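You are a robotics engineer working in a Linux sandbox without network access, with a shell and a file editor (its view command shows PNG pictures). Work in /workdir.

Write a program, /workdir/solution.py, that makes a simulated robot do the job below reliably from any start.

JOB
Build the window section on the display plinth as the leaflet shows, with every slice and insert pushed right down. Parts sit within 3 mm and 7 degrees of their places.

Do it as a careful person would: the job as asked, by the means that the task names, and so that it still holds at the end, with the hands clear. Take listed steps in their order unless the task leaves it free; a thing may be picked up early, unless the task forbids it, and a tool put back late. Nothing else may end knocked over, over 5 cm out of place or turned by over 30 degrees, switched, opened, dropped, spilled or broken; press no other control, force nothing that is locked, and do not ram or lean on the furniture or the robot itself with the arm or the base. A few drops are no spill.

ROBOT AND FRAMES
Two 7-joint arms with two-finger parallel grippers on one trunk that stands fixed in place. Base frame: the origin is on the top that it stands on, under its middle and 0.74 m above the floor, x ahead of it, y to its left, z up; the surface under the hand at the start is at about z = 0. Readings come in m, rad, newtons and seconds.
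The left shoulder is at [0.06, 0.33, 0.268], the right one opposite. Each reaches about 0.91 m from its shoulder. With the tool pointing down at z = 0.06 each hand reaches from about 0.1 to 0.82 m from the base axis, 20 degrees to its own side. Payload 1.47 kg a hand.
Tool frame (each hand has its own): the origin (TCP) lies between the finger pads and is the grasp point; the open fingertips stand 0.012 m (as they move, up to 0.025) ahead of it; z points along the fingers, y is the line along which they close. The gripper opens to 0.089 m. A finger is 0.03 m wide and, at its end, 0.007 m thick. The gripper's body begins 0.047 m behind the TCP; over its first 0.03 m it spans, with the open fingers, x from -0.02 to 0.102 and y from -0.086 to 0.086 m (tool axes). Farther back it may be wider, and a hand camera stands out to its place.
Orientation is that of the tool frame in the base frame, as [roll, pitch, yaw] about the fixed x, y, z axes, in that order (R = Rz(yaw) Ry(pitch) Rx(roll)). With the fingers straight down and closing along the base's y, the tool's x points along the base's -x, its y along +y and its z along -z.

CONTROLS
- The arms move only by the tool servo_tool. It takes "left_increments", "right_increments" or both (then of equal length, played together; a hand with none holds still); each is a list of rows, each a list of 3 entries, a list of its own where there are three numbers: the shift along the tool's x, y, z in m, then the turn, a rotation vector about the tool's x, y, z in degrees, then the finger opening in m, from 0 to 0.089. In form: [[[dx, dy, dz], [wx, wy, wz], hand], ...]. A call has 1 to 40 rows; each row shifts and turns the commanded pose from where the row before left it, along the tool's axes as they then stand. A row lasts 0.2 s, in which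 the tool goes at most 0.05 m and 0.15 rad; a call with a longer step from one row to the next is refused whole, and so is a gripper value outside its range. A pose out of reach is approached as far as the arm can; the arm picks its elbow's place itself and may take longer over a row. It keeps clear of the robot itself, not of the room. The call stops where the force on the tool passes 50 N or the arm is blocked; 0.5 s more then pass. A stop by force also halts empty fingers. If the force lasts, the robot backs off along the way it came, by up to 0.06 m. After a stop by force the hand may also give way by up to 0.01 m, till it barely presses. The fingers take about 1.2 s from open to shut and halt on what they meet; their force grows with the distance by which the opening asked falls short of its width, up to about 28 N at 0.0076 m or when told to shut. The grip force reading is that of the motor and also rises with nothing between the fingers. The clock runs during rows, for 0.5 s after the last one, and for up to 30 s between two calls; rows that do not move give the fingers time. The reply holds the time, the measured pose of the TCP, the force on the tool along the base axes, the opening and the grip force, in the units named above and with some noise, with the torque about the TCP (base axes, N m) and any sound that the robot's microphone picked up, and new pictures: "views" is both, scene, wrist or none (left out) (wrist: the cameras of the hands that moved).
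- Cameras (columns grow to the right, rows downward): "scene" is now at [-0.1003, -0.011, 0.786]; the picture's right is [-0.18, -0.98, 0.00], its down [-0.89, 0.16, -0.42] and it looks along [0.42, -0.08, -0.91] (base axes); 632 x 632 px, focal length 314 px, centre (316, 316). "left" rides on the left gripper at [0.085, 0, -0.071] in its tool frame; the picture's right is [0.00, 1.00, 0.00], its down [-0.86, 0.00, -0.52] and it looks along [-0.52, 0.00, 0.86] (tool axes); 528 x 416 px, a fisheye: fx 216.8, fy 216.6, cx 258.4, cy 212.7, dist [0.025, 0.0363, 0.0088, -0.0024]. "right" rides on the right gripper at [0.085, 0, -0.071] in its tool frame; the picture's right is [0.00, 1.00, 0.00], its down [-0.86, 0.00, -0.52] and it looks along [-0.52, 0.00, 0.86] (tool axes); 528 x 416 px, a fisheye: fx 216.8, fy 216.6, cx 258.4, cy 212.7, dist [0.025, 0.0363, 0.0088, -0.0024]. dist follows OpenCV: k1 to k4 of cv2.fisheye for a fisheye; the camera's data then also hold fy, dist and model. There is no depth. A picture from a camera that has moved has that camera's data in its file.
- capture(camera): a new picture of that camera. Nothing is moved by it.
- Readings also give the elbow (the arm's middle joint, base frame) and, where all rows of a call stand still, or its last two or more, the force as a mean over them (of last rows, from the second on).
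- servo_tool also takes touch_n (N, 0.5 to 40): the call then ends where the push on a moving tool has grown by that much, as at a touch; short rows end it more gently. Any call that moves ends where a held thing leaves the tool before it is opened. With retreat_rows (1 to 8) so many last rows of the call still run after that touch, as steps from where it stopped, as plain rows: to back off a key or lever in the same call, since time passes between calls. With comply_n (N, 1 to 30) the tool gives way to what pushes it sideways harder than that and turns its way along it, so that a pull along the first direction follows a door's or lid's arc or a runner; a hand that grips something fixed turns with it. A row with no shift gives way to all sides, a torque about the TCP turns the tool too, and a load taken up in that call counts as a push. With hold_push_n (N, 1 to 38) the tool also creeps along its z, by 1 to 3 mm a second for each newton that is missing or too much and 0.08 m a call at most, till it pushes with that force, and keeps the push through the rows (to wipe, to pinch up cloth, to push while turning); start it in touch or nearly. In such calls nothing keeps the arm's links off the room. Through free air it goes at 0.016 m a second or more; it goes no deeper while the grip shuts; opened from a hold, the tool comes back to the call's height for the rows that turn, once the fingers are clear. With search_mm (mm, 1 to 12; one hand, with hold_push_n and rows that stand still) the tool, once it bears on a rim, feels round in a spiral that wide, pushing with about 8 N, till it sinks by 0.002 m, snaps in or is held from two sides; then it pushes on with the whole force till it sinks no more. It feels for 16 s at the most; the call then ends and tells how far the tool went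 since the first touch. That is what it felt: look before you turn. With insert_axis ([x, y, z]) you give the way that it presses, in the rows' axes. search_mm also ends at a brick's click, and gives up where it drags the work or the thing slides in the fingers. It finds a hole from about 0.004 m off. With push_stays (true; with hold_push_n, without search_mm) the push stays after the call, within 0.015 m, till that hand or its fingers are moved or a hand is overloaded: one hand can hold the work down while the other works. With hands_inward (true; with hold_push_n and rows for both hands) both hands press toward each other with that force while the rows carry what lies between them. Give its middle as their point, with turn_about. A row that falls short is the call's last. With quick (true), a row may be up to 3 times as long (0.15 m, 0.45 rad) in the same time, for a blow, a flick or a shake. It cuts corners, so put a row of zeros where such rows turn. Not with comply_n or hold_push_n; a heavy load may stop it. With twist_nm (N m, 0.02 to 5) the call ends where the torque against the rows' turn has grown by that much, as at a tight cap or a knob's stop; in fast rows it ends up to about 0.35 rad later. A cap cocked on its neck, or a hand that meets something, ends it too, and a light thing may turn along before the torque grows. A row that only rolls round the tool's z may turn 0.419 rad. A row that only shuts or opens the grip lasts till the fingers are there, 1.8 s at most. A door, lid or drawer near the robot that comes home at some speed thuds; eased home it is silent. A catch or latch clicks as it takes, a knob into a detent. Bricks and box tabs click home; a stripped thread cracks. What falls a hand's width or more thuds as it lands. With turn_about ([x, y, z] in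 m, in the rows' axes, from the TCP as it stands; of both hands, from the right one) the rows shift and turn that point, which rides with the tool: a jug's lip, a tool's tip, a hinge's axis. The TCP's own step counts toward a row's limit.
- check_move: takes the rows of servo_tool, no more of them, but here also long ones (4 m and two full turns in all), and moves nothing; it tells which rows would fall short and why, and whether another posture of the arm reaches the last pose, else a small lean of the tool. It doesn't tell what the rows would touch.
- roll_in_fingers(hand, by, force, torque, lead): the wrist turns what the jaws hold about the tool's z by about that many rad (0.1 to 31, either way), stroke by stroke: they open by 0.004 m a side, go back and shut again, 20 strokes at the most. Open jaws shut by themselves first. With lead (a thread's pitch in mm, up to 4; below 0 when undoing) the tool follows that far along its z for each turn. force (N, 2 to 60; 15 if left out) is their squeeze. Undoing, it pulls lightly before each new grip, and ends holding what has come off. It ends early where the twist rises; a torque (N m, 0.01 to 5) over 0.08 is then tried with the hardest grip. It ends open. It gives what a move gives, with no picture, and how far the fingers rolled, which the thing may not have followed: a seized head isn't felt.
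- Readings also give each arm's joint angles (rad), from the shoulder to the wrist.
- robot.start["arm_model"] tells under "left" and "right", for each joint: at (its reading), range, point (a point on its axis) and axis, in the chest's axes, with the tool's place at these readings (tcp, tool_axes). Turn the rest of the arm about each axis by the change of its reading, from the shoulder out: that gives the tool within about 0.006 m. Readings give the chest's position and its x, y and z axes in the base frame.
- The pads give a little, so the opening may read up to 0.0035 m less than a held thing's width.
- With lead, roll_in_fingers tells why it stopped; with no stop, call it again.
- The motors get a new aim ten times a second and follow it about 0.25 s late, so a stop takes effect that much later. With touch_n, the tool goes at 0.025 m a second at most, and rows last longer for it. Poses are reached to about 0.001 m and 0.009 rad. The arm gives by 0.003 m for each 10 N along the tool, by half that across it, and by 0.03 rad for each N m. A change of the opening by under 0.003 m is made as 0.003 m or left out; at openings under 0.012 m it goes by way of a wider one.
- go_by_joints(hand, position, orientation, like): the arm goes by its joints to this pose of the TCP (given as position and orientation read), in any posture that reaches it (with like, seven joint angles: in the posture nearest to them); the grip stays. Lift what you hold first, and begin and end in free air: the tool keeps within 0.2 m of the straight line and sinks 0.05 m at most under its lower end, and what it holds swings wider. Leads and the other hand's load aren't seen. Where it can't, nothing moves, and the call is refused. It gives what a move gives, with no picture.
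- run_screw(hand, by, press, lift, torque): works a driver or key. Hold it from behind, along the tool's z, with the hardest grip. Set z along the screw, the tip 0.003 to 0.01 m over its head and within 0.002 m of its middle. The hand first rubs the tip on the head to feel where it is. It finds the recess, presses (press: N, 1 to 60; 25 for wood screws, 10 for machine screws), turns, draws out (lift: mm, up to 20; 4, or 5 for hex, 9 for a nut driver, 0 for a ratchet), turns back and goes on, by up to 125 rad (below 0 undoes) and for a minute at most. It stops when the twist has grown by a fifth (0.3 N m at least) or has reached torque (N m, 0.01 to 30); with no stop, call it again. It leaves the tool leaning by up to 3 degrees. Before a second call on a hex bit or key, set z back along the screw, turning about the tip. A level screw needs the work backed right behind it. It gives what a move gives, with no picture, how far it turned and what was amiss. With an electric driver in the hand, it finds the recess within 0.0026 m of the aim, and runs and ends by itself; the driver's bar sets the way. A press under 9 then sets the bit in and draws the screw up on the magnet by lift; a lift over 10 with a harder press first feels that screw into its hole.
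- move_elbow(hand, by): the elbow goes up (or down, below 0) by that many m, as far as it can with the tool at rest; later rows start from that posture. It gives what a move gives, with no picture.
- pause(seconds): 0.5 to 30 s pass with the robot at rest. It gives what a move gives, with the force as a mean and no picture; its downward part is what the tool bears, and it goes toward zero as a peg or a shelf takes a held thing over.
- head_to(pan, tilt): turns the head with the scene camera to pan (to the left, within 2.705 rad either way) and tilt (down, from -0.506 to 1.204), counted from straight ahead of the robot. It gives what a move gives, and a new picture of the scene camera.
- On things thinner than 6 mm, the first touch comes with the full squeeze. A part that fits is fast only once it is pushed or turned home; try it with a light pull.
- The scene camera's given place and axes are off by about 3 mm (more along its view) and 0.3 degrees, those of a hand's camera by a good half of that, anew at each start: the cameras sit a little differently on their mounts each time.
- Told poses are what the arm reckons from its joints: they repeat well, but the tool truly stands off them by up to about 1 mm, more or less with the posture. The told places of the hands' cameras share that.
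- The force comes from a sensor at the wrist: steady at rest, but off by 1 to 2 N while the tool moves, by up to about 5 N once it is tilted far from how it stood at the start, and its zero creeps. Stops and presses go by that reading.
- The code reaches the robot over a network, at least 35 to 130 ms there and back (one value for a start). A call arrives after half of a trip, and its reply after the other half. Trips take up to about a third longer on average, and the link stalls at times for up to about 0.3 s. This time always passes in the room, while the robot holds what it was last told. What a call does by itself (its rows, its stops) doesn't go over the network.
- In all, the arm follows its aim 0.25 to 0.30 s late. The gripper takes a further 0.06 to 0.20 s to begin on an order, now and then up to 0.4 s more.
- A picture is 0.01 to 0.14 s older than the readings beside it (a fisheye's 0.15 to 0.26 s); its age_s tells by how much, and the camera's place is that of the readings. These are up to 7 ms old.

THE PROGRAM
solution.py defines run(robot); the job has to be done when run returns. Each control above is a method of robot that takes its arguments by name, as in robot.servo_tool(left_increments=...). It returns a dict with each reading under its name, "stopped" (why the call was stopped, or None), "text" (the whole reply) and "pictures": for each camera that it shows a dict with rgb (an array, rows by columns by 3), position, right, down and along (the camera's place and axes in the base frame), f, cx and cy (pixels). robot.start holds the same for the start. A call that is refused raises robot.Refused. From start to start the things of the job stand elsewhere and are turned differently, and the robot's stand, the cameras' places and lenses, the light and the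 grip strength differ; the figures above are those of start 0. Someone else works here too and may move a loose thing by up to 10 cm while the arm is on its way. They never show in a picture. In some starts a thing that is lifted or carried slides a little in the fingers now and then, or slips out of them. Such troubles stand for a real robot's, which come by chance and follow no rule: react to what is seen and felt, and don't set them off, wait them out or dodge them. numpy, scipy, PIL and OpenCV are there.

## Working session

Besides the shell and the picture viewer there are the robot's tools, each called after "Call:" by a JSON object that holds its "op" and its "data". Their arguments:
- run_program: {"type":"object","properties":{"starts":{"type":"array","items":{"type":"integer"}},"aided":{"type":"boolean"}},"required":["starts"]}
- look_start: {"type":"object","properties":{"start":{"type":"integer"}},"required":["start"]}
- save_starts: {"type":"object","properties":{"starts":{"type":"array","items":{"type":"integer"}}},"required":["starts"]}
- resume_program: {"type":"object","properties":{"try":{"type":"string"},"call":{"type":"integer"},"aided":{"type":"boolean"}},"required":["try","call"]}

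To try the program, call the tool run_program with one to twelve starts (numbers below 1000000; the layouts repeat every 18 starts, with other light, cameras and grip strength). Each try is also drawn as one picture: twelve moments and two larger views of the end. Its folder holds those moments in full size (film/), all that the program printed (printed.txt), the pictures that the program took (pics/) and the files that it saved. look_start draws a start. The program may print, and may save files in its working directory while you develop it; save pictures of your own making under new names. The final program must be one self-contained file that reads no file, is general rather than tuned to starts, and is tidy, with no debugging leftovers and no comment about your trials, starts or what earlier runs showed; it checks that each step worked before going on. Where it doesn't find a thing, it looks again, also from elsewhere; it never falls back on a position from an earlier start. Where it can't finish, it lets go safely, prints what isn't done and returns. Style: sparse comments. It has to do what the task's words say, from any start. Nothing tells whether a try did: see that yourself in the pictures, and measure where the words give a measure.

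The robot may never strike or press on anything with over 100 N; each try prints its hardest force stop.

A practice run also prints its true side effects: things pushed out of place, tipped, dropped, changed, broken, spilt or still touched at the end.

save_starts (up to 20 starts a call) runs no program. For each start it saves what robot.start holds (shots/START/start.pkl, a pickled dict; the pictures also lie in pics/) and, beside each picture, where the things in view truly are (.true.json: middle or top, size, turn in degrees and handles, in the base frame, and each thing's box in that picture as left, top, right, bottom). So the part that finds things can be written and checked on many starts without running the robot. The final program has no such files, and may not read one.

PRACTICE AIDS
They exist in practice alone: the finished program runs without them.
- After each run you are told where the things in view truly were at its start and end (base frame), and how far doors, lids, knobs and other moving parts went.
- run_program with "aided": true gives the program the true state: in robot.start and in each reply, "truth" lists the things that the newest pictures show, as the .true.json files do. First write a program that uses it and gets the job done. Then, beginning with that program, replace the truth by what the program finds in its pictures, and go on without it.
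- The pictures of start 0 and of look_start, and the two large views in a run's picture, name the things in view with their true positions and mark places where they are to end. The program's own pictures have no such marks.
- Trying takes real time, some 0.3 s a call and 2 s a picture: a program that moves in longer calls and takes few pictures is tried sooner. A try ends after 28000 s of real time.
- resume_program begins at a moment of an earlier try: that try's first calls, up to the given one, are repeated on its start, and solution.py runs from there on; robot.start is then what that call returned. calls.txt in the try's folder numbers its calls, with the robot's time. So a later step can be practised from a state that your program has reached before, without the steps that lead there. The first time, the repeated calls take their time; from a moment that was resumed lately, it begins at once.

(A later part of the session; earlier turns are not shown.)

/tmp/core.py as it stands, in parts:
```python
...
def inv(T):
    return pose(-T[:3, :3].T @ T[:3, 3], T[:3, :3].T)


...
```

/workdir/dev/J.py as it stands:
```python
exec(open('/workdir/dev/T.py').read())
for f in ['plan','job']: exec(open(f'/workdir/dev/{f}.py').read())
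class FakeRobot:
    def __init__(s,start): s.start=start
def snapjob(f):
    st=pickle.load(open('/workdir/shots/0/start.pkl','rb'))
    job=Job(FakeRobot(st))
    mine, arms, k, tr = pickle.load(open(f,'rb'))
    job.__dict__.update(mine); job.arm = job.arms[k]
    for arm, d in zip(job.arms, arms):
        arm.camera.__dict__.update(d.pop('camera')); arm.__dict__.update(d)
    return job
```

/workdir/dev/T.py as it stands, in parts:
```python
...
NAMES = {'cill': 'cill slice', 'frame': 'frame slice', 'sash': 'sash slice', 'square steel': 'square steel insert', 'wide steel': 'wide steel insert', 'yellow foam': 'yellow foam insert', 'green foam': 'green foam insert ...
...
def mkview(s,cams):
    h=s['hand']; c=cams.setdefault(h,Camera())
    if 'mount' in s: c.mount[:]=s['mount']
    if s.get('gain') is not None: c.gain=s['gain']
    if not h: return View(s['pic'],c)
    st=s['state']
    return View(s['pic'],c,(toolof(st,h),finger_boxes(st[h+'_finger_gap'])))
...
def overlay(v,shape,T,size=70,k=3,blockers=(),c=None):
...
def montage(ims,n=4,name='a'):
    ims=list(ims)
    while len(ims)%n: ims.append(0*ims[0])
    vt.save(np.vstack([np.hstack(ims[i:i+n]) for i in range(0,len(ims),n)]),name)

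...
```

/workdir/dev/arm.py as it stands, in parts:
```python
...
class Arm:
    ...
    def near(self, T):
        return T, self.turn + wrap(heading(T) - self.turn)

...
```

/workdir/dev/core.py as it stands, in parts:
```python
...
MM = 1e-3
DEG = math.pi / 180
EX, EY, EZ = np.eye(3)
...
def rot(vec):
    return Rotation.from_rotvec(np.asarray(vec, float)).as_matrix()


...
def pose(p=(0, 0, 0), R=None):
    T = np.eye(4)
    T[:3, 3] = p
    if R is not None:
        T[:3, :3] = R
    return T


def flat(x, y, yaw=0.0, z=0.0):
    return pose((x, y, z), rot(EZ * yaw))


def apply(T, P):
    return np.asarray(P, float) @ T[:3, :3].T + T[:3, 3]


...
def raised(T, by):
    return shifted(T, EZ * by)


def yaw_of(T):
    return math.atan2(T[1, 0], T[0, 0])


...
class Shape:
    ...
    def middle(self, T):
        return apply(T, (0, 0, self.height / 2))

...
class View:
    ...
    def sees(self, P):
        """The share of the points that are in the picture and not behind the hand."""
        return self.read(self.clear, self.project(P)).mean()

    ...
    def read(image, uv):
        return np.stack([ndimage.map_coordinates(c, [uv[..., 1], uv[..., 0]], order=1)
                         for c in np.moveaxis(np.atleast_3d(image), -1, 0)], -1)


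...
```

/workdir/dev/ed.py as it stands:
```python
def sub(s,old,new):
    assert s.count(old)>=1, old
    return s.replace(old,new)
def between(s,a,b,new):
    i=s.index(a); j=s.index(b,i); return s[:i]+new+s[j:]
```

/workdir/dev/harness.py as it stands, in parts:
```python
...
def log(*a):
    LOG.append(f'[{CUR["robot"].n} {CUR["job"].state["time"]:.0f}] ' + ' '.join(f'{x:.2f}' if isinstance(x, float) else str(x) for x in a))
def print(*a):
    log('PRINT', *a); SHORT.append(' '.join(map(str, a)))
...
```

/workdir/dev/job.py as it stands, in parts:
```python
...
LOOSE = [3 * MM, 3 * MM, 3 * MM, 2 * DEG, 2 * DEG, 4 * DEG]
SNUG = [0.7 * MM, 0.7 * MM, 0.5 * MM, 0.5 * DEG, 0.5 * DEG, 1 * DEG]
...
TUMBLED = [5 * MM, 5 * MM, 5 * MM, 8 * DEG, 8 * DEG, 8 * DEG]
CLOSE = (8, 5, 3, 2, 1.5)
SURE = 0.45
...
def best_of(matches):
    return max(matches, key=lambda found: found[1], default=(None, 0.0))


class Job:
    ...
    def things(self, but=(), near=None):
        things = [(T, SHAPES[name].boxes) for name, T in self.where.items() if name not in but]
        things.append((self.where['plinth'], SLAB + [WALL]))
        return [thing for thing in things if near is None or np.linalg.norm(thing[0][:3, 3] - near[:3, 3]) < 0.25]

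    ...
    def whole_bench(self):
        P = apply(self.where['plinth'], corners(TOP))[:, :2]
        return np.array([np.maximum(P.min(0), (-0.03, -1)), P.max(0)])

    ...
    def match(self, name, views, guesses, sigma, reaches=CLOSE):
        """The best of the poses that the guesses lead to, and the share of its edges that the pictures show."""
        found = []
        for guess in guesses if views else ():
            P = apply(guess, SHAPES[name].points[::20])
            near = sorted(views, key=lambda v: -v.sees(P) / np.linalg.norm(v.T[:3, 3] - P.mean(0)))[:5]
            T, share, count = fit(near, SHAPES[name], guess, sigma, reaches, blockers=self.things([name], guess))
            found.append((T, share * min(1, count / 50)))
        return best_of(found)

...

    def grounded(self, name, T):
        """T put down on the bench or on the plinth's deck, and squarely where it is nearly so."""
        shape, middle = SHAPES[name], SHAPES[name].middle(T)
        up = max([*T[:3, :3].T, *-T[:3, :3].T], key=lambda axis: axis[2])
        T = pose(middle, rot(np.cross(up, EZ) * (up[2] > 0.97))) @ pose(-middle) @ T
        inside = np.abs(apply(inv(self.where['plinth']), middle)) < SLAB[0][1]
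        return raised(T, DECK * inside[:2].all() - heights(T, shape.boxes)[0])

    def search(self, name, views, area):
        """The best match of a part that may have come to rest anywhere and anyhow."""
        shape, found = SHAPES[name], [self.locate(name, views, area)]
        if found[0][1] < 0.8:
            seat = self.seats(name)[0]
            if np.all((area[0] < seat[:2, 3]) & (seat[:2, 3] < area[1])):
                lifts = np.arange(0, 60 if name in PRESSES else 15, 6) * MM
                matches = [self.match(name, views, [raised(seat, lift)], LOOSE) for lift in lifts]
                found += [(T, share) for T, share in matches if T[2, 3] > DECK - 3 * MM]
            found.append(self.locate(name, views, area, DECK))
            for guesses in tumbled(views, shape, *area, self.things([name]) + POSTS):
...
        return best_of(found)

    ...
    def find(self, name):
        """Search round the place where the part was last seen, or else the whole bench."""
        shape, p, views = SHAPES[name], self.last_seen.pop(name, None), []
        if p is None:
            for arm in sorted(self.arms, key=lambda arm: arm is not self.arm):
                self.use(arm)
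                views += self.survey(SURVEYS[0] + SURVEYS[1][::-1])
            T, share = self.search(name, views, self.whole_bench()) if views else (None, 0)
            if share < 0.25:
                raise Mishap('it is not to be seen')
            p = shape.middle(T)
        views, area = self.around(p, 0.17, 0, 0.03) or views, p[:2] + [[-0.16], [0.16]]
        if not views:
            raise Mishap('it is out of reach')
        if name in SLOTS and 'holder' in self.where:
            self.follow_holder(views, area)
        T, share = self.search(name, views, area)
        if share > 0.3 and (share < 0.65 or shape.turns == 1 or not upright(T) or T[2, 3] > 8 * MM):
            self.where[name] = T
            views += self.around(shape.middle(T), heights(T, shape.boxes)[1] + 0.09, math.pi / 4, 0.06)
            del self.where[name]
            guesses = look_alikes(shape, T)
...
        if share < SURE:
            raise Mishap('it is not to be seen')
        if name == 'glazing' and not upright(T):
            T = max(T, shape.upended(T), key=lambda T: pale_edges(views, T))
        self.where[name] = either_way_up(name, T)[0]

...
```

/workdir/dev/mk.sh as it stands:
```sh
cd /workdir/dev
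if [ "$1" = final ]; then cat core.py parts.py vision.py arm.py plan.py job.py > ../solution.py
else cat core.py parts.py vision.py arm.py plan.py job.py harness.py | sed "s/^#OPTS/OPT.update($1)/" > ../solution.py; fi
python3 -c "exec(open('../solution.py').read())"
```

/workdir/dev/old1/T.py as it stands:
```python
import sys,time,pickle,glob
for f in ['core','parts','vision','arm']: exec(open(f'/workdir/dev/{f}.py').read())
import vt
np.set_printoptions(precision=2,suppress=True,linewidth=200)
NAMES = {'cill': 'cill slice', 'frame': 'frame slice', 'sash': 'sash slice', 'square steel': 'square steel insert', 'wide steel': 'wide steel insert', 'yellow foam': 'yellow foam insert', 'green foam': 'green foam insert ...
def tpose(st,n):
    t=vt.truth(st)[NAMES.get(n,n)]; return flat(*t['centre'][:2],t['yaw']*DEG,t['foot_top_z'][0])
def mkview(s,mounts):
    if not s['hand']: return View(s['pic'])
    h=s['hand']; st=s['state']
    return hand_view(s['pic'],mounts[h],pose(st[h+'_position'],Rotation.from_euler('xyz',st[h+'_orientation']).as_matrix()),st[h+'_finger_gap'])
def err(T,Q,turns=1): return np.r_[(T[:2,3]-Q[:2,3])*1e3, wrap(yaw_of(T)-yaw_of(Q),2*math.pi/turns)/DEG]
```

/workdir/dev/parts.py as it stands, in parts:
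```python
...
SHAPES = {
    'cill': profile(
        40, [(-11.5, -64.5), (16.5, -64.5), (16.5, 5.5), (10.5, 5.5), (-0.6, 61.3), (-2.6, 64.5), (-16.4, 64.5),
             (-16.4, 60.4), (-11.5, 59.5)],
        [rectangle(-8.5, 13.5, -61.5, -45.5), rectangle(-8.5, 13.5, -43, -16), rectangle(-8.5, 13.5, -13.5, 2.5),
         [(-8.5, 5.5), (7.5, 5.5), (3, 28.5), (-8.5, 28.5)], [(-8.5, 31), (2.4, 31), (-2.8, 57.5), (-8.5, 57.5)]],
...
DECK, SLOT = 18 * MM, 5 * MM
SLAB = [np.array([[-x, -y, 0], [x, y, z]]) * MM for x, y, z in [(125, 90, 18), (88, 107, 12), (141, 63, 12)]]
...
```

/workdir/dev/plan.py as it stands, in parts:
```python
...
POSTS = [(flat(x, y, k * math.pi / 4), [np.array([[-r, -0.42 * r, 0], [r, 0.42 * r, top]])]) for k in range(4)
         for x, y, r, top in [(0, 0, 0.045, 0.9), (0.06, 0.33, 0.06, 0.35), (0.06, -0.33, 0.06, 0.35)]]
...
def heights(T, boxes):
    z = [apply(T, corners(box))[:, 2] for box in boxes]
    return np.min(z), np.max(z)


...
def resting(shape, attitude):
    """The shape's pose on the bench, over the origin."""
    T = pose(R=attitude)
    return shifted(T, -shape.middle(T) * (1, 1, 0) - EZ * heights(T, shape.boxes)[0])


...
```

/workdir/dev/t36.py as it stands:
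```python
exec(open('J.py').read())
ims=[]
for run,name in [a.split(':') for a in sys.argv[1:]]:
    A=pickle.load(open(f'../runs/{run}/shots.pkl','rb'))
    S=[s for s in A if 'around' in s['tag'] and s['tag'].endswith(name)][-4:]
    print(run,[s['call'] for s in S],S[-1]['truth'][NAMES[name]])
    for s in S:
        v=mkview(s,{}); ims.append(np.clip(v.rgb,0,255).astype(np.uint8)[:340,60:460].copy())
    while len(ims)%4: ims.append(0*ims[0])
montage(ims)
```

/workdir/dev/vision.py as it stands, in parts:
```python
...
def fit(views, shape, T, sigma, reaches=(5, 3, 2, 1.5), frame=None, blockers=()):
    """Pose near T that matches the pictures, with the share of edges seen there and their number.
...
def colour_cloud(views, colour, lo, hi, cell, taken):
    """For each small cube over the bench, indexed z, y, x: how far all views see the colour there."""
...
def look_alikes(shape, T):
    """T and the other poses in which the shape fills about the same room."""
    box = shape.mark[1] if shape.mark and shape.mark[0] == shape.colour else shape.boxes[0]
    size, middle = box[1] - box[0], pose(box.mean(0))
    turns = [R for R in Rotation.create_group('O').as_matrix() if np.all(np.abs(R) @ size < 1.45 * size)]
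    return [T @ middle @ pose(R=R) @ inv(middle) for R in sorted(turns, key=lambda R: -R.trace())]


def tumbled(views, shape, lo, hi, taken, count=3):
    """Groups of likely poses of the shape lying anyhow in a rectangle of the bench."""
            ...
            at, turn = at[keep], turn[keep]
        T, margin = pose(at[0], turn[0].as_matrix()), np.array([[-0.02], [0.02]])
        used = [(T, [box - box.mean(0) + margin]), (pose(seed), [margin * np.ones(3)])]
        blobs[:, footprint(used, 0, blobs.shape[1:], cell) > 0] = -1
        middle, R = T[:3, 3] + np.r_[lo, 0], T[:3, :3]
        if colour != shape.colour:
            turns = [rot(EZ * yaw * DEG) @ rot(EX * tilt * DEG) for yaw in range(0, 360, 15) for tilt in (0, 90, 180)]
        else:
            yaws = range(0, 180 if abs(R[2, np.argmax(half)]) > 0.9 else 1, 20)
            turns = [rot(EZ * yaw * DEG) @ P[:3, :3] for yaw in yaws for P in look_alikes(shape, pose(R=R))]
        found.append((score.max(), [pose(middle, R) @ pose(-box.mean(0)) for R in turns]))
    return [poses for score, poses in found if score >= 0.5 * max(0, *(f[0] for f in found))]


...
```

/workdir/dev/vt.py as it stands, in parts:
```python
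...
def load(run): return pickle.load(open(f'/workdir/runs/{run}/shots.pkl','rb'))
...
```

```bash
cd /workdir/dev; python3 - <<'E'
from ed import *
s=open('vision.py').read()
s=sub(s,"""            yaws = range(0, 180 if abs(R[2, np.argmax(half)]) > 0.9 else 1, 20)
""","""            pillar = abs(R[2] @ (half > 3 * np.median(half))) > 0.9
            yaws = range(0, 180 if pillar else 1, 20)
""")
open('vision.py','w').write(s)
E
sh mk.sh "slips={'cill':1,'frame':1,'sash':1},last='sash'"
(timeout 570 python3 t37.py $(seq 117 -2 77) > ../v/r1.txt 2>&1 & timeout 570 python3 t37.py $(seq 116 -2 77) > ../v/r2.txt 2>&1; wait); cat ../v/r1.txt ../v/r2.txt | sort -n | sed 's/_start/_/' | cut -c1-150 | head -26
```

```text
77 037_52 cill q 0.88 0.89 err [-1.  -0.1 -0.3] +z tilt 0/0 v4 3s 1s n 410 | 0.0 l w28 0>0 +z s0 F
78 037_52 frame q 0.83 0.84 err [-0.6 -0.5 -0.5] +z tilt 0/0 v2 4s 1s n 155 | 1.9 r w70 -30>-30 +z s0 F
79 037_52 frame q 0.89 0.89 err [-0.6 -0.1 -0.2] +z tilt 0/0 v3 6s 1s n 415 | 0.2 r w70 0>0 +z s0 F
80 037_52 frame q 0.87 0.89 err [-0.8  0.  -0.6] +z tilt 0/0 v3 6s 1s n 399 | 0.2 r w70 0>0 +z s0 F
81 037_52 sash q 0.82 0.78 err [-1.2  0.2  0.4] -x tilt 90/90 v8 20s 0s n 87 | 9.7 l w68 -60>30 +z s0 
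82 038_46 cill q 0.90 0.91 err [-1.5  0.2 -0.3] +z tilt 0/0 v8 8s 1s n 390 | 0.1 r w28 0>0 +z s0 F
83 038_46 frame q 0.89 0.89 err [-0.4 -0.2 -0.4] +z tilt 0/0 v4 9s 1s n 396 | 0.2 r w70 0>0 +z s0 F
84 038_46 sash q 0.88 0.88 err [-1.4  0.3  0. ] +z tilt 0/0 v4 10s 2s n 837 | 0.1 l w68 0>0 +z s0 F
85 038_49 cill q 0.65 0.72 err [0.3 0.2 0.2] +x tilt 90/90 v8 23s 1s n 209 | 18.1 r w40 -43>45 +y s0 
86 038_49 cill q 0.71 0.71 err [ 0.2  0.2 -0.5] +y tilt 90/90 v4 24s 1s n 75 | 16.5 r w40 -45>-45 +y s0 
87 038_52 cill q 0.74 0.72 err [-1.8  0.3  0.6] +x tilt 89/90 v8 8s 1s n 212 | 18.2 l w40 43>-45 +y s0 
88 038_52 cill q 0.57 0.44 err [128.  -21.7   2.6] +y tilt 92/90 v3 17s 2s n 0
89 038_55 cill q 0.74 0.71 err [ 0.3  0.3 -0.2] +x tilt 105/105 v8 8s 1s n 208 | 18.8 l w40 28>-60 +y s1 
90 038_55 cill q 0.63 0.63 err [-0.3  0.3 -0.6] +y tilt 90/90 v4 17s 1s n 125 | 5.7 l w28 45>-45 +z s0 
91 038_58 cill q 0.86 0.84 err [ 0.3 -0.3 -0.2] +z tilt 0/0 v8 10s 1s n 297 | 0.1 r w28 0>0 +z s0 F
92 038_58 frame q 0.88 0.89 err [-0.   0.9 -0.4] +z tilt 0/0 v4 10s 2s n 142 | 0.3 r w70 0>0 +z s0 F
93 038_58 sash q 0.83 0.84 err [ 0.1  0.1 -0.4] +z tilt 0/0 v2 4s 2s n 507 | 0.8 l w68 0>0 +z s0 F
94 038_61 cill q 0.75 0.71 err [-0.6  0.2  0.5] +x tilt 89/90 v8 7s 1s n 197 | 18.6 r w40 43>-45 +y s0 
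95 038_61 cill q 0.67 0.67 err [ 0.3 -0.2 -0.2] +y tilt 90/90 v4 20s 1s n 128 | 9.7 r w28 -60>30 +z s0 
96 039_49 cill q 0.73 0.64 err [-0.1  0.2  0.9] -x tilt 84/86 v8 18s 1s n 182 | 18.6 l w40 30>-60 +y s0 
97 039_49 frame q 0.77 0.73 err [-0.3  1.3 -0.1] -x tilt 90/90 v7 27s 0s n 150 | 25.6 r w70 0>0 -x s0 
98 039_52 cill q 0.89 0.90 err [-1.  -0.4 -0.2] +z tilt 0/0 v8 10s 1s n 409 | 0.1 l w28 0>0 +z s0 F
99 039_52 frame q 0.82 0.86 err [-0.2  0.  -1. ] +z tilt 0/0 v3 7s 1s n 392 | 0.2 r w70 0>0 +z s0 F
100 039_52 frame q 0.81 0.81 err [ 0.1 -0.2 -0.9] +z tilt 0/0 v4 28s 2s n 541 | 0.1 r w70 0>0 +z s0 F
101 039_52 sash q 0.74 0.80 err [-1.3 -0.5  0.4] +y tilt 90/90 v8 25s 1s n 329 | 8.8 l w68 -45>45 +z s0 
102 039_52 sash q 0.89 0.89 err [-1.3 -0.6 -0.2] +z tilt 0/0 v4 9s 1s n 395 | 0.1 l w68 0>0 +z s0 F
```

Call:
{"op": "run_program", "data": {"starts": [49,55,61,63,65,66], "aided": true}}

```text
start 49: the program ran to its end; ended at 710 s after 383 calls; force stops 0; side effects: none; picture: runs/040_start49/film.png
truly, at the start (base frame, m): cill slice middle [0.461, 0.074, 0.02], turned 106.0 degrees; frame slice middle [0.235, -0.357, 0.025], turned -164.0 degrees; sash slice middle [0.198, 0.132, 0.03], turned 70.0 degrees; bead slice middle [0.45, -0.509, 0.045], turned -96.0 degrees; glazing slice middle [0.409, -0.352, 0.038], turned -134.0 degrees; square steel insert middle [0.493, -0.317, 0.037], turned 27.0 degrees; wide steel insert middle [0.482, 0.254, 0.042], turned -79.0 degrees; yellow foam insert middle [0.536, -0.159, 0.04], turned -15.0 degrees; green foam insert middle [0.525, -0.2, 0.045], turned -15.0 degrees; blue glazing bridge middle [0.515, -0.238, 0.052], turned -105.0 degrees; display plinth middle [0.36, -0.15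, 0.016], turned -90.0 degrees; insert holder middle [0.525, -0.2, 0.011], turned -105.0 degrees; leaflet middle [0.707, -0.219, 0.133], turned -85.0 degrees
truly, at the end (base frame, m): cill slice middle [0.368, -0.055, 0.038], turned -90.0 degrees; frame slice middle [0.339, -0.109, 0.043], turned -90.0 degrees; sash slice middle [0.324, -0.159, 0.048], turned -90.0 degrees; bead slice middle [0.45, -0.509, 0.045], turned -96.0 degrees; glazing slice middle [0.409, -0.352, 0.038], turned -134.0 degrees; square steel insert middle [0.493, -0.317, 0.037], turned 27.0 degrees; wide steel insert middle [0.482, 0.254, 0.042], turned -79.0 degrees; yellow foam insert middle [0.536, -0.159, 0.04], turned -15.0 degrees; green foam insert middle [0.525, -0.2, 0.045], turned -15.0 degrees; blue glazing bridge middle [0.515, -0.238, 0.052], turned -105.0 degrees; display plinth middle [0.36, -0.15, 0.016], turned -90.0 degrees; insert holder middle [0.525, -0.2, 0.011], turned -105.0 degrees; leaflet middle [0.707, -0.219, 0.133], turned -85.0 degrees
FORCED cill; cill: the carry was cut short; FORCED frame; frame: the carry was cut short; FORCED sash; sash: the carry was cut short | built 3 real 933

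start 55: the program ran to its end; ended at 563 s after 300 calls; force stops 0; side effects: none; picture: runs/040_start55/film.png
truly, at the start (base frame, m): cill slice middle [0.313, 0.069, 0.02], turned -54.0 degrees; frame slice middle [0.231, -0.336, 0.025], turned 17.0 degrees; sash slice middle [0.344, 0.197, 0.03], turned -162.0 degrees; bead slice middle [0.353, -0.409, 0.045], turned -66.0 degrees; glazing slice middle [0.436, -0.366, 0.038], turned 157.0 degrees; square steel insert middle [0.295, -0.538, 0.037], turned 152.0 degrees; wide steel insert middle [0.378, 0.35, 0.042], turned 65.0 degrees; yellow foam insert middle [0.516, -0.043, 0.04], turned 5.0 degrees; green foam insert middle [0.52, -0.085, 0.045], turned 5.0 degrees; blue glazing bridge middle [0.523, -0.125, 0.052], turned -85.0 degrees; display plinth middle [0.36, -0.15, 0.016], turned -90.0 degrees; insert holder middle [0.52, -0.085, 0.011], turned -85.0 degrees; leaflet middle [0.693, -0.207, 0.133], turned -93.0 degrees
truly, at the end (base frame, m): cill slice middle [0.368, -0.055, 0.038], turned -90.0 degrees; frame slice middle [0.338, -0.11, 0.043], turned -90.0 degrees; sash slice middle [0.323, -0.16, 0.048], turned -90.0 degrees; bead slice middle [0.353, -0.409, 0.045], turned -66.0 degrees; glazing slice middle [0.436, -0.366, 0.038], turned 157.0 degrees; square steel insert middle [0.295, -0.538, 0.037], turned 152.0 degrees; wide steel insert middle [0.378, 0.35, 0.042], turned 65.0 degrees; yellow foam insert middle [0.516, -0.043, 0.04], turned 5.0 degrees; green foam insert middle [0.52, -0.085, 0.045], turned 5.0 degrees; blue glazing bridge middle [0.523, -0.125, 0.052], turned -85.0 degrees; display plinth middle [0.36, -0.15, 0.016], turned -90.0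 degrees; insert holder middle [0.52, -0.085, 0.011], turned -85.0 degrees; leaflet middle [0.693, -0.207, 0.133], turned -93.0 degrees
FORCED cill; cill: it slipped out of the fingers; FORCED frame; frame: the carry was cut short; FORCED sash; sash: the carry was cut short | built 3 real 743

start 61: the program ran to its end; ended at 547 s after 313 calls; force stops 0; side effects: none; picture: runs/040_start61/film.png
truly, at the start (base frame, m): cill slice middle [0.361, 0.108, 0.02], turned -97.0 degrees; frame slice middle [0.253, -0.344, 0.025], turned 114.0 degrees; sash slice middle [0.215, 0.174, 0.03], turned -111.0 degrees; bead slice middle [0.405, -0.411, 0.045], turned -91.0 degrees; glazing slice middle [0.507, -0.242, 0.038], turned 47.0 degrees; square steel insert middle [0.445, -0.481, 0.037], turned 7.0 degrees; wide steel insert middle [0.47, 0.207, 0.042], turned 66.0 degrees; yellow foam insert middle [0.497, -0.077, 0.04], turned 8.0 degrees; green foam insert middle [0.502, -0.119, 0.045], turned 8.0 degrees; blue glazing bridge middle [0.508, -0.158, 0.052], turned -82.0 degrees; display plinth middle [0.31, -0.1, 0.016], turned -90.0 degrees; insert holder middle [0.502, -0.119, 0.011], turned -82.0 degrees; leaflet middle [0.663, -0.151, 0.133], turned -89.0 degrees
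truly, at the end (base frame, m): cill slice middle [0.318, -0.005, 0.038], turned -90.0 degrees; frame slice middle [0.288, -0.059, 0.043], turned -90.0 degrees; sash slice middle [0.273, -0.109, 0.048], turned -90.0 degrees; bead slice middle [0.405, -0.411, 0.045], turned -91.0 degrees; glazing slice middle [0.507, -0.242, 0.038], turned 47.0 degrees; square steel insert middle [0.445, -0.481, 0.037], turned 7.0 degrees; yellow foam insert middle [0.497, -0.077, 0.04], turned 8.0 degrees; green foam insert middle [0.502, -0.119, 0.045], turned 8.0 degrees; blue glazing bridge middle [0.508, -0.158, 0.052], turned -82.0 degrees; display plinth middle [0.31, -0.1, 0.016], turned -90.0 degrees; insert holder middle [0.502, -0.119, 0.011], turned -82.0 degrees; leaflet middle [0.663, -0.151, 0.133], turned -89.0 degrees
FORCED cill; cill: the carry was cut short; FORCED frame; frame: the carry was cut short; FORCED sash; sash: the lift was cut short | built 3 real 717

start 63: the program ran to its end; ended at 540 s after 292 calls; force stops 0; side effects: none; picture: runs/040_start63/film.png
truly, at the start (base frame, m): cill slice middle [0.442, 0.223, 0.02], turned -63.0 degrees; frame slice middle [0.339, -0.285, 0.025], turned 129.0 degrees; sash slice middle [0.232, 0.272, 0.03], turned 162.0 degrees; bead slice middle [0.283, -0.37, 0.045], turned -52.0 degrees; glazing slice middle [0.51, -0.254, 0.038], turned -45.0 degrees; square steel insert middle [0.46, -0.369, 0.037], turned 95.0 degrees; wide steel insert middle [0.575, 0.232, 0.042], turned -100.0 degrees; yellow foam insert middle [0.515, 0.022, 0.04], turned 0.0 degrees; green foam insert middle [0.515, -0.02, 0.045], turned 0.0 degrees; blue glazing bridge middle [0.515, -0.06, 0.052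], turned -90.0 degrees; display plinth middle [0.36, -0.05, 0.016], turned -90.0 degrees; insert holder middle [0.515, -0.02, 0.011], turned -90.0 degrees; leaflet middle [0.684, -0.109, 0.133], turned -97.0 degrees
truly, at the end (base frame, m): cill slice middle [0.367, 0.045, 0.038], turned -90.0 degrees; frame slice middle [0.338, -0.009, 0.043], turned -90.0 degrees; sash slice middle [0.323, -0.059, 0.048], turned -90.0 degrees; bead slice middle [0.283, -0.37, 0.045], turned -52.0 degrees; glazing slice middle [0.51, -0.254, 0.038], turned -45.0 degrees; square steel insert middle [0.46, -0.369, 0.037], turned 95.0 degrees; yellow foam insert middle [0.515, 0.022, 0.04], turned 0.0 degrees; green foam insert middle [0.515, -0.02, 0.045], turned 0.0 degrees; blue glazing bridge middle [0.515, -0.06, 0.052], turned -90.0 degrees; display plinth middle [0.36, -0.05, 0.016], turned -90.0 degrees; insert holder middle [0.515, -0.02, 0.011], turned -90.0 degrees; leaflet middle [0.684, -0.109, 0.133], turned -97.0 degrees
FORCED cill; cill: it slipped out of the fingers; FORCED frame; frame: the carry was cut short; FORCED sash; sash: the carry was cut short | built 3 real 730

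start 65: the program ran to its end; ended at 1013 s after 515 calls; force stops 0; side effects: none; picture: runs/040_start65/film.png
truly, at the start (base frame, m): cill slice middle [0.401, 0.198, 0.02], turned -81.0 degrees; frame slice middle [0.119, -0.224, 0.025], turned -162.0 degrees; sash slice middle [0.294, 0.379, 0.03], turned -17.0 degrees; bead slice middle [0.275, -0.253, 0.045], turned -70.0 degrees; glazing slice middle [0.363, -0.224, 0.038], turned 169.0 degrees; square steel insert middle [0.383, -0.309, 0.037], turned 88.0 degrees; wide steel insert middle [0.27, 0.472, 0.042], turned -161.0 degrees; yellow foam insert middle [0.42, 0.054, 0.04], turned -1.0 degrees; green foam insert middle [0.419, 0.012, 0.045], turned -1.0 degrees; blue glazing bridge middle [0.419, -0.028, 0.052], turned -91.0 degrees; leaflet middle [0.589, -0.091, 0.133], turned -84.0 degrees; insert holder middle [0.419, 0.012, 0.011], turned -91.0 degrees
truly, at the end (base frame, m): cill slice middle [0.268, 0.095, 0.038], turned -90.0 degrees; frame slice middle [0.297, -0.201, 0.035], turned 120.0 degrees; sash slice middle [0.294, 0.379, 0.03], turned -17.0 degrees; bead slice middle [0.275, -0.253, 0.045], turned -70.0 degrees; glazing slice middle [0.37, -0.23, 0.038], turned 166.0 degrees; square steel insert middle [0.383, -0.309, 0.037], turned 88.0 degrees; wide steel insert middle [0.27, 0.472, 0.042], turned -161.0 degrees; yellow foam insert middle [0.42, 0.054, 0.04], turned -1.0 degrees; green foam insert middle [0.419, 0.012, 0.045], turned -1.0 degrees; blue glazing bridge middle [0.419, -0.028, 0.052], turned -91.0 degrees
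FORCED cill; cill: the lift was cut short; FORCED frame; frame: the carry was cut short; frame: it is not to be seen; frame: no arm can take it; frame: it is out of reach; frame: no arm can take it; frame: it is out of reach; frame: no arm can take it; frame: it is out of reach; frame: it is not to be seen; frame: no arm can take it; frame: it is out of reach; frame: no arm can take it; frame: it is out of reach; frame: no arm can take it; Stopped: the frame could not be fitted | built 1 real 1259

start 66: the program ran to its end; ended at 470 s after 296 calls; force stops 0; side effects: none; picture: runs/040_start66/film.png
truly, at the start (base frame, m): cill slice middle [0.216, 0.218, 0.02], turned -137.0 degrees; frame slice middle [0.212, -0.324, 0.025], turned 98.0 degrees; sash slice middle [0.197, 0.378, 0.03], turned 1.0 degrees; bead slice middle [0.308, -0.42, 0.045], turned -103.0 degrees; glazing slice middle [0.389, -0.314, 0.038], turned -2.0 degrees; square steel insert middle [0.379, -0.5, 0.037], turned -51.0 degrees; wide steel insert middle [0.432, 0.44, 0.042], turned 178.0 degrees; yellow foam insert middle [0.421, 0.109, 0.04], turned 5.0 degrees; green foam insert middle [0.425, 0.067, 0.045], turned 5.0 degrees; blue glazing bridge middle [0.428, 0.027, 0.052], turned -85.0 degrees; leaflet middle [0.594, 0.046, 0.133], turned -87.0 degrees; insert holder middle [0.425, 0.067, 0.011], turned -85.0 degrees; display plinth middle [0.26, -0.05, 0.016], turned -90.0 degrees
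truly, at the end (base frame, m): cill slice middle [0.268, 0.045, 0.038], turned -90.0 degrees; frame slice middle [0.238, -0.008, 0.043], turned -90.0 degrees; sash slice middle [0.223, -0.059, 0.048], turned -90.0 degrees; bead slice middle [0.308, -0.42, 0.045], turned -103.0 degrees; glazing slice middle [0.389, -0.314, 0.038], turned -2.0 degrees; square steel insert middle [0.379, -0.5, 0.037], turned -51.0 degrees; wide steel insert middle [0.432, 0.44, 0.042], turned 178.0 degrees; yellow foam insert middle [0.421, 0.109, 0.04], turned 5.0 degrees; green foam insert middle [0.425, 0.067, 0.045], turned 5.0 degrees; blue glazing bridge middle [0.428, 0.027, 0.052], turned -85.0 degrees; display plinth middle [0.26, -0.05, 0.016], turned -90.0 degrees; insert holder middle [0.425, 0.067, 0.011], turned -85.0 degrees; leaflet middle [0.594, 0.046, 0.133], turned -87.0 degrees
cill: the lift was cut short; FORCED frame; frame: the lift was cut short; FORCED sash; sash: the lift was cut short; sash: it is not where it was | built 3 real 643
```

```bash
cd /workdir/dev; grep -v "no go" ../runs/040_start65/log.txt | grep -A22 "FORCED SLIP frame" | cut -c1-170; python3 t36.py 040_start65:frame; python3 - <<'E'
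exec(open('J.py').read())
A=pickle.load(open('../runs/040_start65/shots.pkl','rb'))
import re
n=int(re.search(r'\[(\d+) \d+\] FORCED SLIP frame',open('../runs/040_start65/log.txt').read()).group(1))
S=[s for s in A if s['call']>n][:4]
print([(s['call'],s['tag']) for s in S],S[-1]['truth'][NAMES['frame']])
montage([np.clip(mkview(s,{}).rgb,0,255).astype(np.uint8)[:340,60:460].copy() for s in S])
E
```

```text
[136 225] FORCED SLIP frame [ 321.  -207.7  174. ]
[137 227] PRINT frame: the carry was cut short
[151 249]   locate frame q 0.14 [411.5 -52.4  -0. ] err [114.5 148.6 -10. ] yaw 58.7 tilt 0/90
[151 249]   locate frame q 0.17 [479.9 -52.1  18. ] err [182.9 148.9   8. ] yaw 156.3 tilt 0/90
[151 249]   search frame q 0.29 err [-3.5 -2.  11.5] yaw -85.9 tilt 94/90
[151 249] PRINT frame: it is not to be seen
[201 341]   locate frame q 0.20 [636.  602.3   0. ] err [339.  803.3 -10. ] yaw 153.1 tilt 0/90
[201 341]   locate frame q 0.17 [603.3 607.6  18. ] err [306.3 808.6   8. ] yaw 125.4 tilt 0/90
[201 341]   search frame q 0.73 err [350.6 -58.9  -3.8] yaw 157.0 tilt 93/90
[203 367]   locate frame q 0.14 [ 493.  -217.5    0. ] err [196.  -16.5 -10. ] yaw 149.0 tilt 0/90
[203 367]   locate frame q 0.21 [ 778.2 -162.    18. ] err [481.2  39.    8. ] yaw 138.7 tilt 0/90
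[203 367]   search frame q 0.74 err [384.  -52.6   1.1] yaw 3.6 tilt 85/90
[203 367]   match find frame 16 q 0.76 moved [-10.4  -5.3   2.8  -0.1   0.8 -91.1] err [387.6 -48.5  -9.5] yaw -27.3 tilt 84/90
[203 367] PRINT frame: no arm can take it
[203 367] PRINT frame: it is out of reach
[253 446]   locate frame q 0.19 [636.1 602.4   0. ] err [339.1 803.4 -10. ] yaw 152.8 tilt 0/90
[253 446]   locate frame q 0.21 [ 190.1 -635.8   18. ] err [-106.9 -434.8    8. ] yaw -29.5 tilt 0/90
[253 446]   search frame q 0.84 err [358.9 -63.  -16.1] yaw -22.4 tilt 90/90
[255 475]   locate frame q 0.13 [ 507.5 -260.3    0. ] err [210.5 -59.3 -10. ] yaw 154.7 tilt 0/90
[255 475]   locate frame q 0.16 [ 790.2 -155.4   18. ] err [493.2  45.6   8. ] yaw -130.4 tilt 0/90
[255 475]   search frame q 0.78 err [378.4 -55.1 -11.8] yaw 156.3 tilt 97/90
[255 475]   match find frame 16 q 0.82 moved [ 1.8 -7.4 -2.4  6.9  1.3  0.7] err [377.3 -57.4  -1.1] yaw 155.0 tilt 90/90
[255 475] PRINT frame: no arm can take it
040_start65 [142, 145, 148, 151] {'name': 'frame slice', 'centre': [0.297, -0.201, 0.035], 'size': [0.074, 0.07, 0.05], 'yaw': 120.0, 'tilt': 90, 'foot_top_z': [0.0, 0.07]}
[(142, 'find/around/circle frame'), (145, 'find/around/circle frame'), (148, 'find/around/circle frame'), (151, 'find/around/circle frame')] {'name': 'frame slice', 'centre': [0.297, -0.201, 0.035], 'size': [0.074, 0.07, 0.05], 'yaw': 120.0, 'tilt': 90, 'foot_top_z': [0.0, 0.07]}
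```

View /workdir/v/a.png

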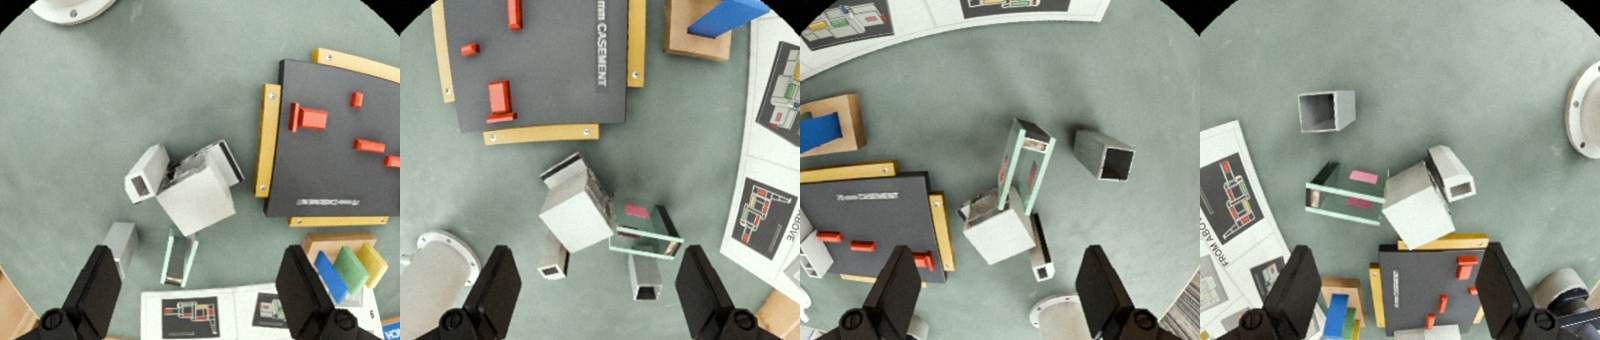

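```bash
cd /workdir/dev; cat > t42.py <<'E'
exec(open('J.py').read())
job=Job(FakeRobot(pickle.load(open('/workdir/shots/0/start.pkl','rb'))))
A=pickle.load(open('../runs/040_start65/shots.pkl','rb')); name='frame'; shape=SHAPES[name]
S=[s for s in A if 136<s['call']<=151]; t=S[-1]['truth'][NAMES[name]]; cams={}; views=[mkview(s,cams) for s in S]; job.where=dict(S[0]['where'])
area=np.array([0.321,-0.2077])+[[-0.16],[0.16]]; ims=[]
for G in tumbled(views,shape,*area,job.things([name])+POSTS):
    R=[job.match(name,views,[g],TUMBLED) for g in G+[job.grounded(name,g) for g in G]]
    print('  ',(apply(G[0],shape.boxes[0].mean(0))-t['centre'])/MM,G[0][2,:3].round(2).tolist(),yaw_of(G[0])/DEG,len(G),sorted([round(r[1],2) for r in R])[::-1][:5])
best=(None,0)
for flip in (0,180):
  for yaw in (120,):
    T=flat(*t['centre'][:2],(yaw+flip)*DEG)@resting(shape,rot(np.cross(EZ,EY)*math.pi/2)); r=job.match(name,views,[T],TUMBLED); print(flip,r[1]); best=best_of([best,r])
T=best[0]; print((apply(T,shape.boxes[0].mean(0))-t['centre'])/MM)
ims+=[overlay(v,shape,T,size=70,k=3,blockers=job.things([name])) for v in views]
cloud=colour_cloud(views,'white',*area,3*MM,job.things([name])+POSTS)
ims+=[cv2.cvtColor(cv2.resize((cloud[k][::-1]*255).astype(np.uint8),(420,420),interpolation=0),cv2.COLOR_GRAY2RGB) for k in (2,10,20,27)]
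S=[s for s in A if 151<s['call']<=201]; views=[mkview(s,cams) for s in S]
T,q=job.search(name,views,job.whole_bench()); print(q,shape.middle(T),apply(inv(job.where['leaflet']),shape.middle(T)))
P=apply(T,shape.points[::20]); near=sorted(views,key=lambda v:-v.sees(P)/np.linalg.norm(v.T[:3,3]-P.mean(0)))[:5]
print(fit(near,shape,T,SNUG,(1.5,),blockers=job.things([name],T))[1:])
ims+=[overlay(v,shape,T,size=70,k=3,blockers=job.things([name])) for v in near[:4]]
montage(ims)
E
python3 t42.py
```

```text
   [-7.5 -4.4  3.7] [0.01, -1.0, 0.02] 112.79745164005243 24 [0.29, 0.26, 0.26, 0.26, 0.25]
   [152.   52.2  85.9] [-0.0, -0.01, 1.0] -177.2454752928743 24 [0.2, 0.2, 0.2, 0.17, 0.15]
   [153.2  19.4  85.3] [0.04, -0.06, -1.0] -178.8659367351461 24 [0.18, 0.17, 0.17, 0.17, 0.17]
0 0.6664827382130205
180 0.39125518354314376
[ 5.5 -9.1 -0.1]
0.7238459209415206 [ 0.6 -0.3  0. ] [ 0.2  0.1 -0.1]
(0.9782942924272473, 37)
```

View /workdir/v/a.png

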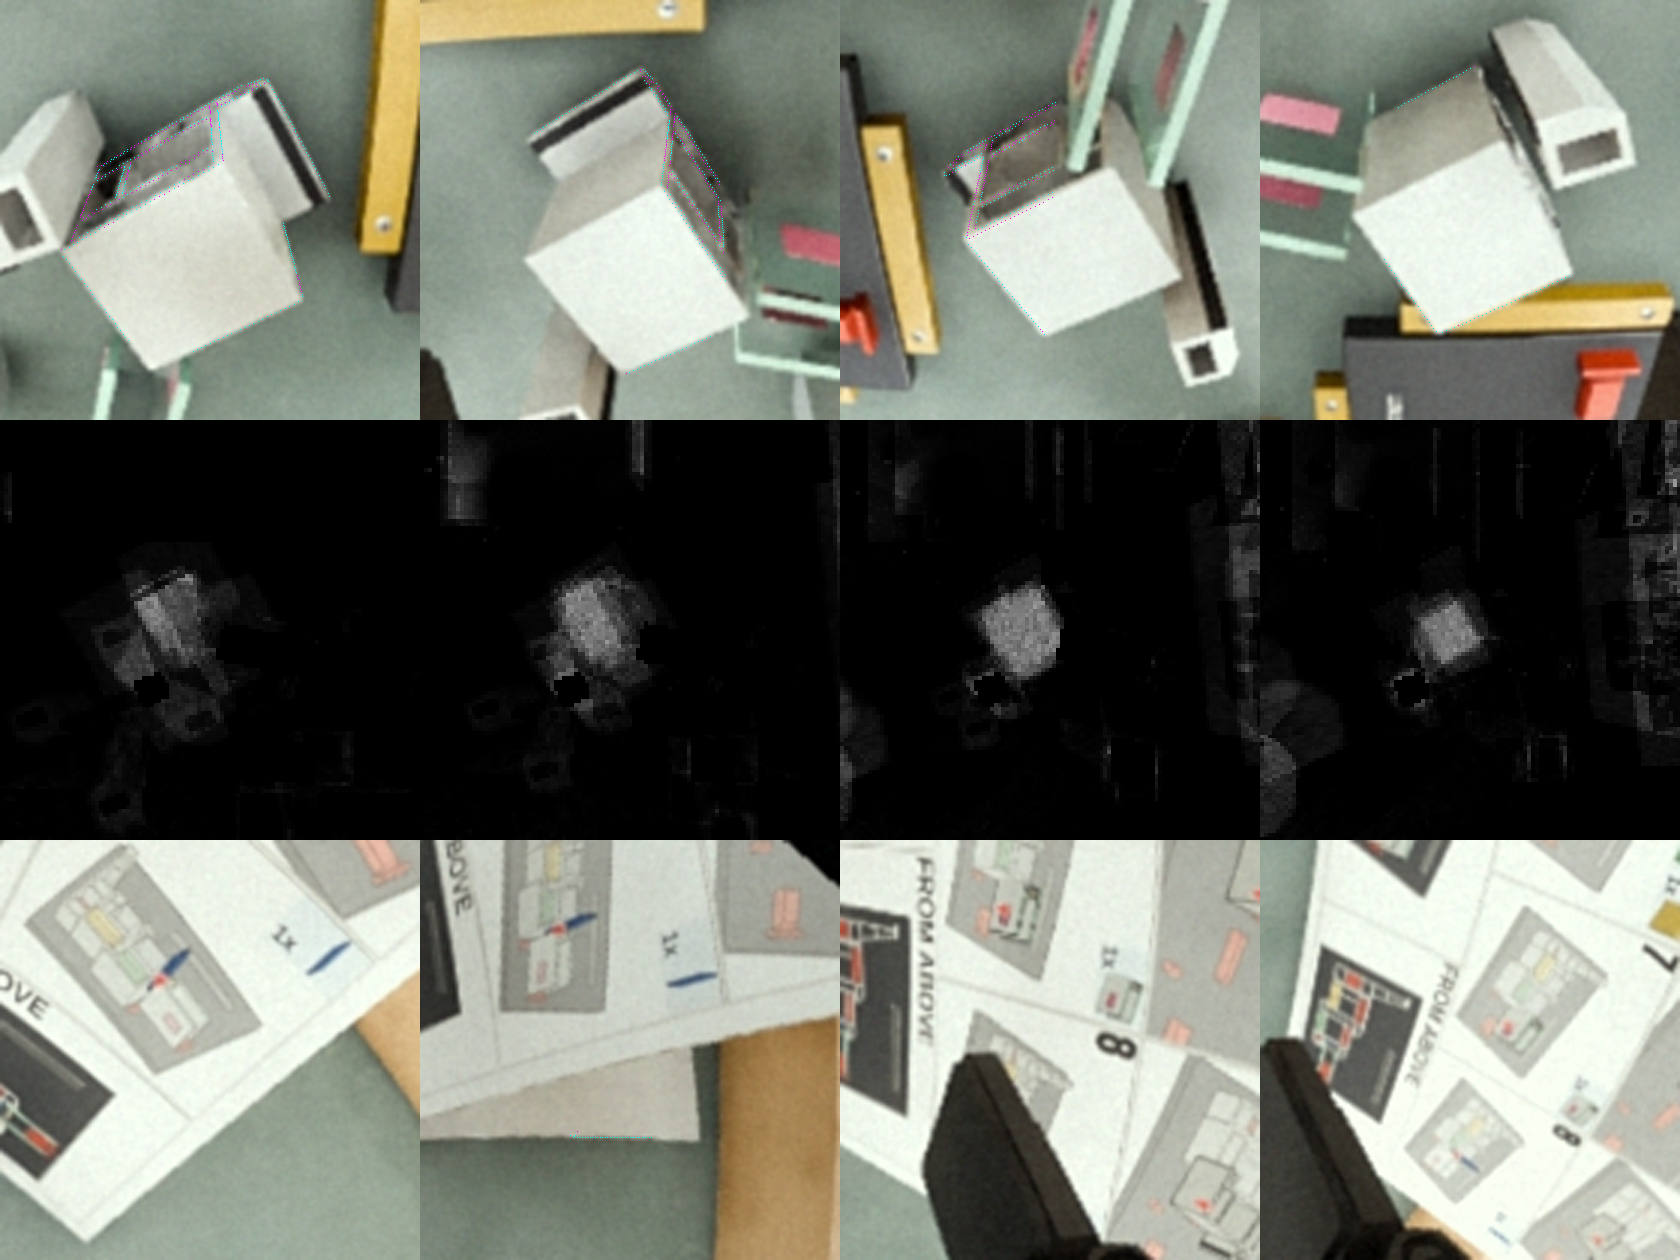

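```bash
cd /workdir/dev; python3 - <<'E'
from ed import *
s=open('job.py').read()
s=sub(s,"            found.append((T, share * min(1, count / 50)))","            found.append((T, share * min(1, count / max(50, len(P) * len(near)))))")
open('job.py','w').write(s)
E
python3 mkeps.py
cat > t43.py <<'E'
exec(open('J.py').read())
E=pickle.load(open('../v/eps.pkl','rb'))
job=Job(FakeRobot(pickle.load(open('/workdir/shots/0/start.pkl','rb'))))
k=int(sys.argv[1])
L=[d for d in E if d['t']['tilt']>15 and d['t']['tilt']<170 and d['name'] in ('frame','sash')][k::2]
W=[10*MM]*3+[8*DEG]*3
for d in L:
    t=d['t']; name=d['name']; shape=SHAPES[name]
    cams={}; views=[mkview(s,cams) for s in d['first']]; job.where=dict(d['first'][0]['where']); job.where.pop(name,None)
    area=d['p'][:2]+[[-0.16],[0.16]]
    Gs=tumbled(views,shape,*area,job.things([name])+POSTS)
    G=min(Gs,key=lambda G:np.linalg.norm(shape.middle(G[0])-t['centre']))
    G=G+[job.grounded(name,g) for g in G]; t0=time.time()
    a=job.match(name,views,G,TUMBLED); t1=time.time()
    b=job.match(name,views,G,W,(16,12,8,5,3,2,1.5)); t2=time.time()
    H=look_alikes(shape,a[0]); c=job.match(name,views,H+[job.grounded(name,g) for g in H],TUMBLED)
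    H=look_alikes(shape,b[0]); e=job.match(name,views,H+[job.grounded(name,g) for g in H],TUMBLED)
    print(d['run'],name,len(views),len(Gs),f'{a[1]:.2f} wide {b[1]:.2f} again {c[1]:.2f} wide+again {e[1]:.2f}',round(t1-t0),round(t2-t1),flush=True)
E
(timeout 570 python3 t43.py 0 > ../v/r1.txt 2>&1 & timeout 570 python3 t43.py 1 > ../v/r2.txt 2>&1; wait); cat ../v/r1.txt ../v/r2.txt | sort
```

```text
136
036_start45 frame 4 1 0.81 wide 0.81 again 0.81 wide+again 0.81 9 15
036_start46 sash 3 3 0.49 wide 0.73 again 0.73 wide+again 0.73 5 9
037_start52 sash 4 1 0.82 wide 0.82 again 0.82 wide+again 0.82 8 13
039_start49 frame 3 3 0.77 wide 0.77 again 0.77 wide+again 0.77 6 11
039_start52 sash 4 2 0.74 wide 0.74 again 0.74 wide+again 0.74 7 11
039_start55 sash 4 2 0.21 wide 0.24 again 0.18 wide+again 0.39 8 12
039_start61 frame 4 3 0.22 wide 0.67 again 0.21 wide+again 0.67 9 16
039_start63 sash 4 3 0.17 wide 0.19 again 0.16 wide+again 0.19 6 11
039_start64 sash 4 1 0.34 wide 0.84 again 0.84 wide+again 0.84 9 15
040_start49 sash 4 2 0.78 wide 0.78 again 0.78 wide+again 0.78 9 15
040_start61 sash 4 2 0.74 wide 0.74 again 0.74 wide+again 0.74 7 12
040_start63 sash 4 3 0.85 wide 0.86 again 0.86 wide+again 0.86 8 13
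040_start65 frame 4 3 0.27 wide 0.47 again 0.31 wide+again 0.66 8 15
```

```bash
cd /workdir/dev; python3 - <<'E'
from ed import *
s=open('job.py').read()
s=between(s,"    def grounded(self, name, T):","    def search(","""    def or_grounded(self, name, poses):
        \"\"\"Each pose, and the same put down on the bench or the plinth's deck, squarely if it is nearly so.\"\"\"
        shape = SHAPES[name]
        for T in poses:
            yield T
            middle, up = shape.middle(T), max([*T[:3, :3].T, *-T[:3, :3].T], key=lambda axis: axis[2])
            T = pose(middle, rot(np.cross(up, EZ) * (up[2] > 0.97))) @ pose(-middle) @ T
            inside = np.abs(apply(inv(self.where['plinth']), middle)) < SLAB[0][1]
            yield raised(T, DECK * inside[:2].all() - heights(T, shape.boxes)[0])

""")
s=sub(s,"""                found.append(self.match(name, views, guesses + [self.grounded(name, T) for T in guesses], TUMBLED))
""","""                rough = self.match(name, views, self.or_grounded(name, guesses), ROUGH, (16, 12, *CLOSE))[0]
                guesses = self.or_grounded(name, guesses + look_alikes(shape, rough))
                found.append(self.match(name, views, guesses, TUMBLED))
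""")
s=sub(s,"""            guesses = look_alikes(shape, T)
            T, share = self.match(name, views, guesses + [self.grounded(name, T) for T in guesses], LOOSE)
""","""            T, share = self.match(name, views, self.or_grounded(name, look_alikes(shape, T)), LOOSE)
""")
s=sub(s,"CLOSE = (8,","ROUGH = [10 * MM, 10 * MM, 10 * MM, 8 * DEG, 8 * DEG, 8 * DEG]\nCLOSE = (8,")
open('job.py','w').write(s)
s=open('t37.py').read()
s=s.replace("G+[job.grounded(name,g) for g in G]","job.or_grounded(name,G)")
open('t37.py','w').write(s)
E
sh mk.sh "slips={'bridge':1,'bead':1,'glazing':1}"
nohup python3 t37.py $(seq 135 -2 0) > ../v/r1.txt 2>&1 &
nohup python3 t37.py $(seq 134 -2 0) > ../v/r2.txt 2>&1 &
wait; echo done
```

```text
Still running in the background as job /tmp/bash_jobs.1000/aac88032c219 (pid 8800).
```

```bash
cd /workdir/dev; cat ../v/r1.txt ../v/r2.txt | wc -l; cat ../v/r1.txt ../v/r2.txt | sort -n | sed 's/_start/_/' | python3 -c "
import sys,re
for l in sys.stdin:
    m=re.search(r'q (\S+) (\S+) err \[(.*?)\].*tilt (\d+)/(\d+).* n (\d+)',l)
    if not m: print(l[:150]); continue
    e=max(abs(float(x)) for x in m[3].split()); a,b=int(m[4]),int(m[5])
    if float(m[1])<0.5 or float(m[2])<0.55 or e>2.5 or min(abs(a-b),abs(180-a-b))>5 or m[6]=='0': print(l[:140].rstrip())
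"
```

```text
49
105 039_55 sash q 0.39 0.40 err [ -1.3 -13.2   1.7] +y tilt 58/90 v4 83s 2s n 527 | 5.6 l w68 -43>15 +z s0
113 039_63 sash q 0.65 0.91 err [ -4.9 -10.4 -33.1] -z tilt 180/132 v4 80s 3s n 761 | 19.7 l w68 -45>45 +y s0
131 040_65 frame q 0.66 0.67 err [ 0.5 -0.5 -0. ] -y tilt 90/90 v4 105s 2s n 0
```

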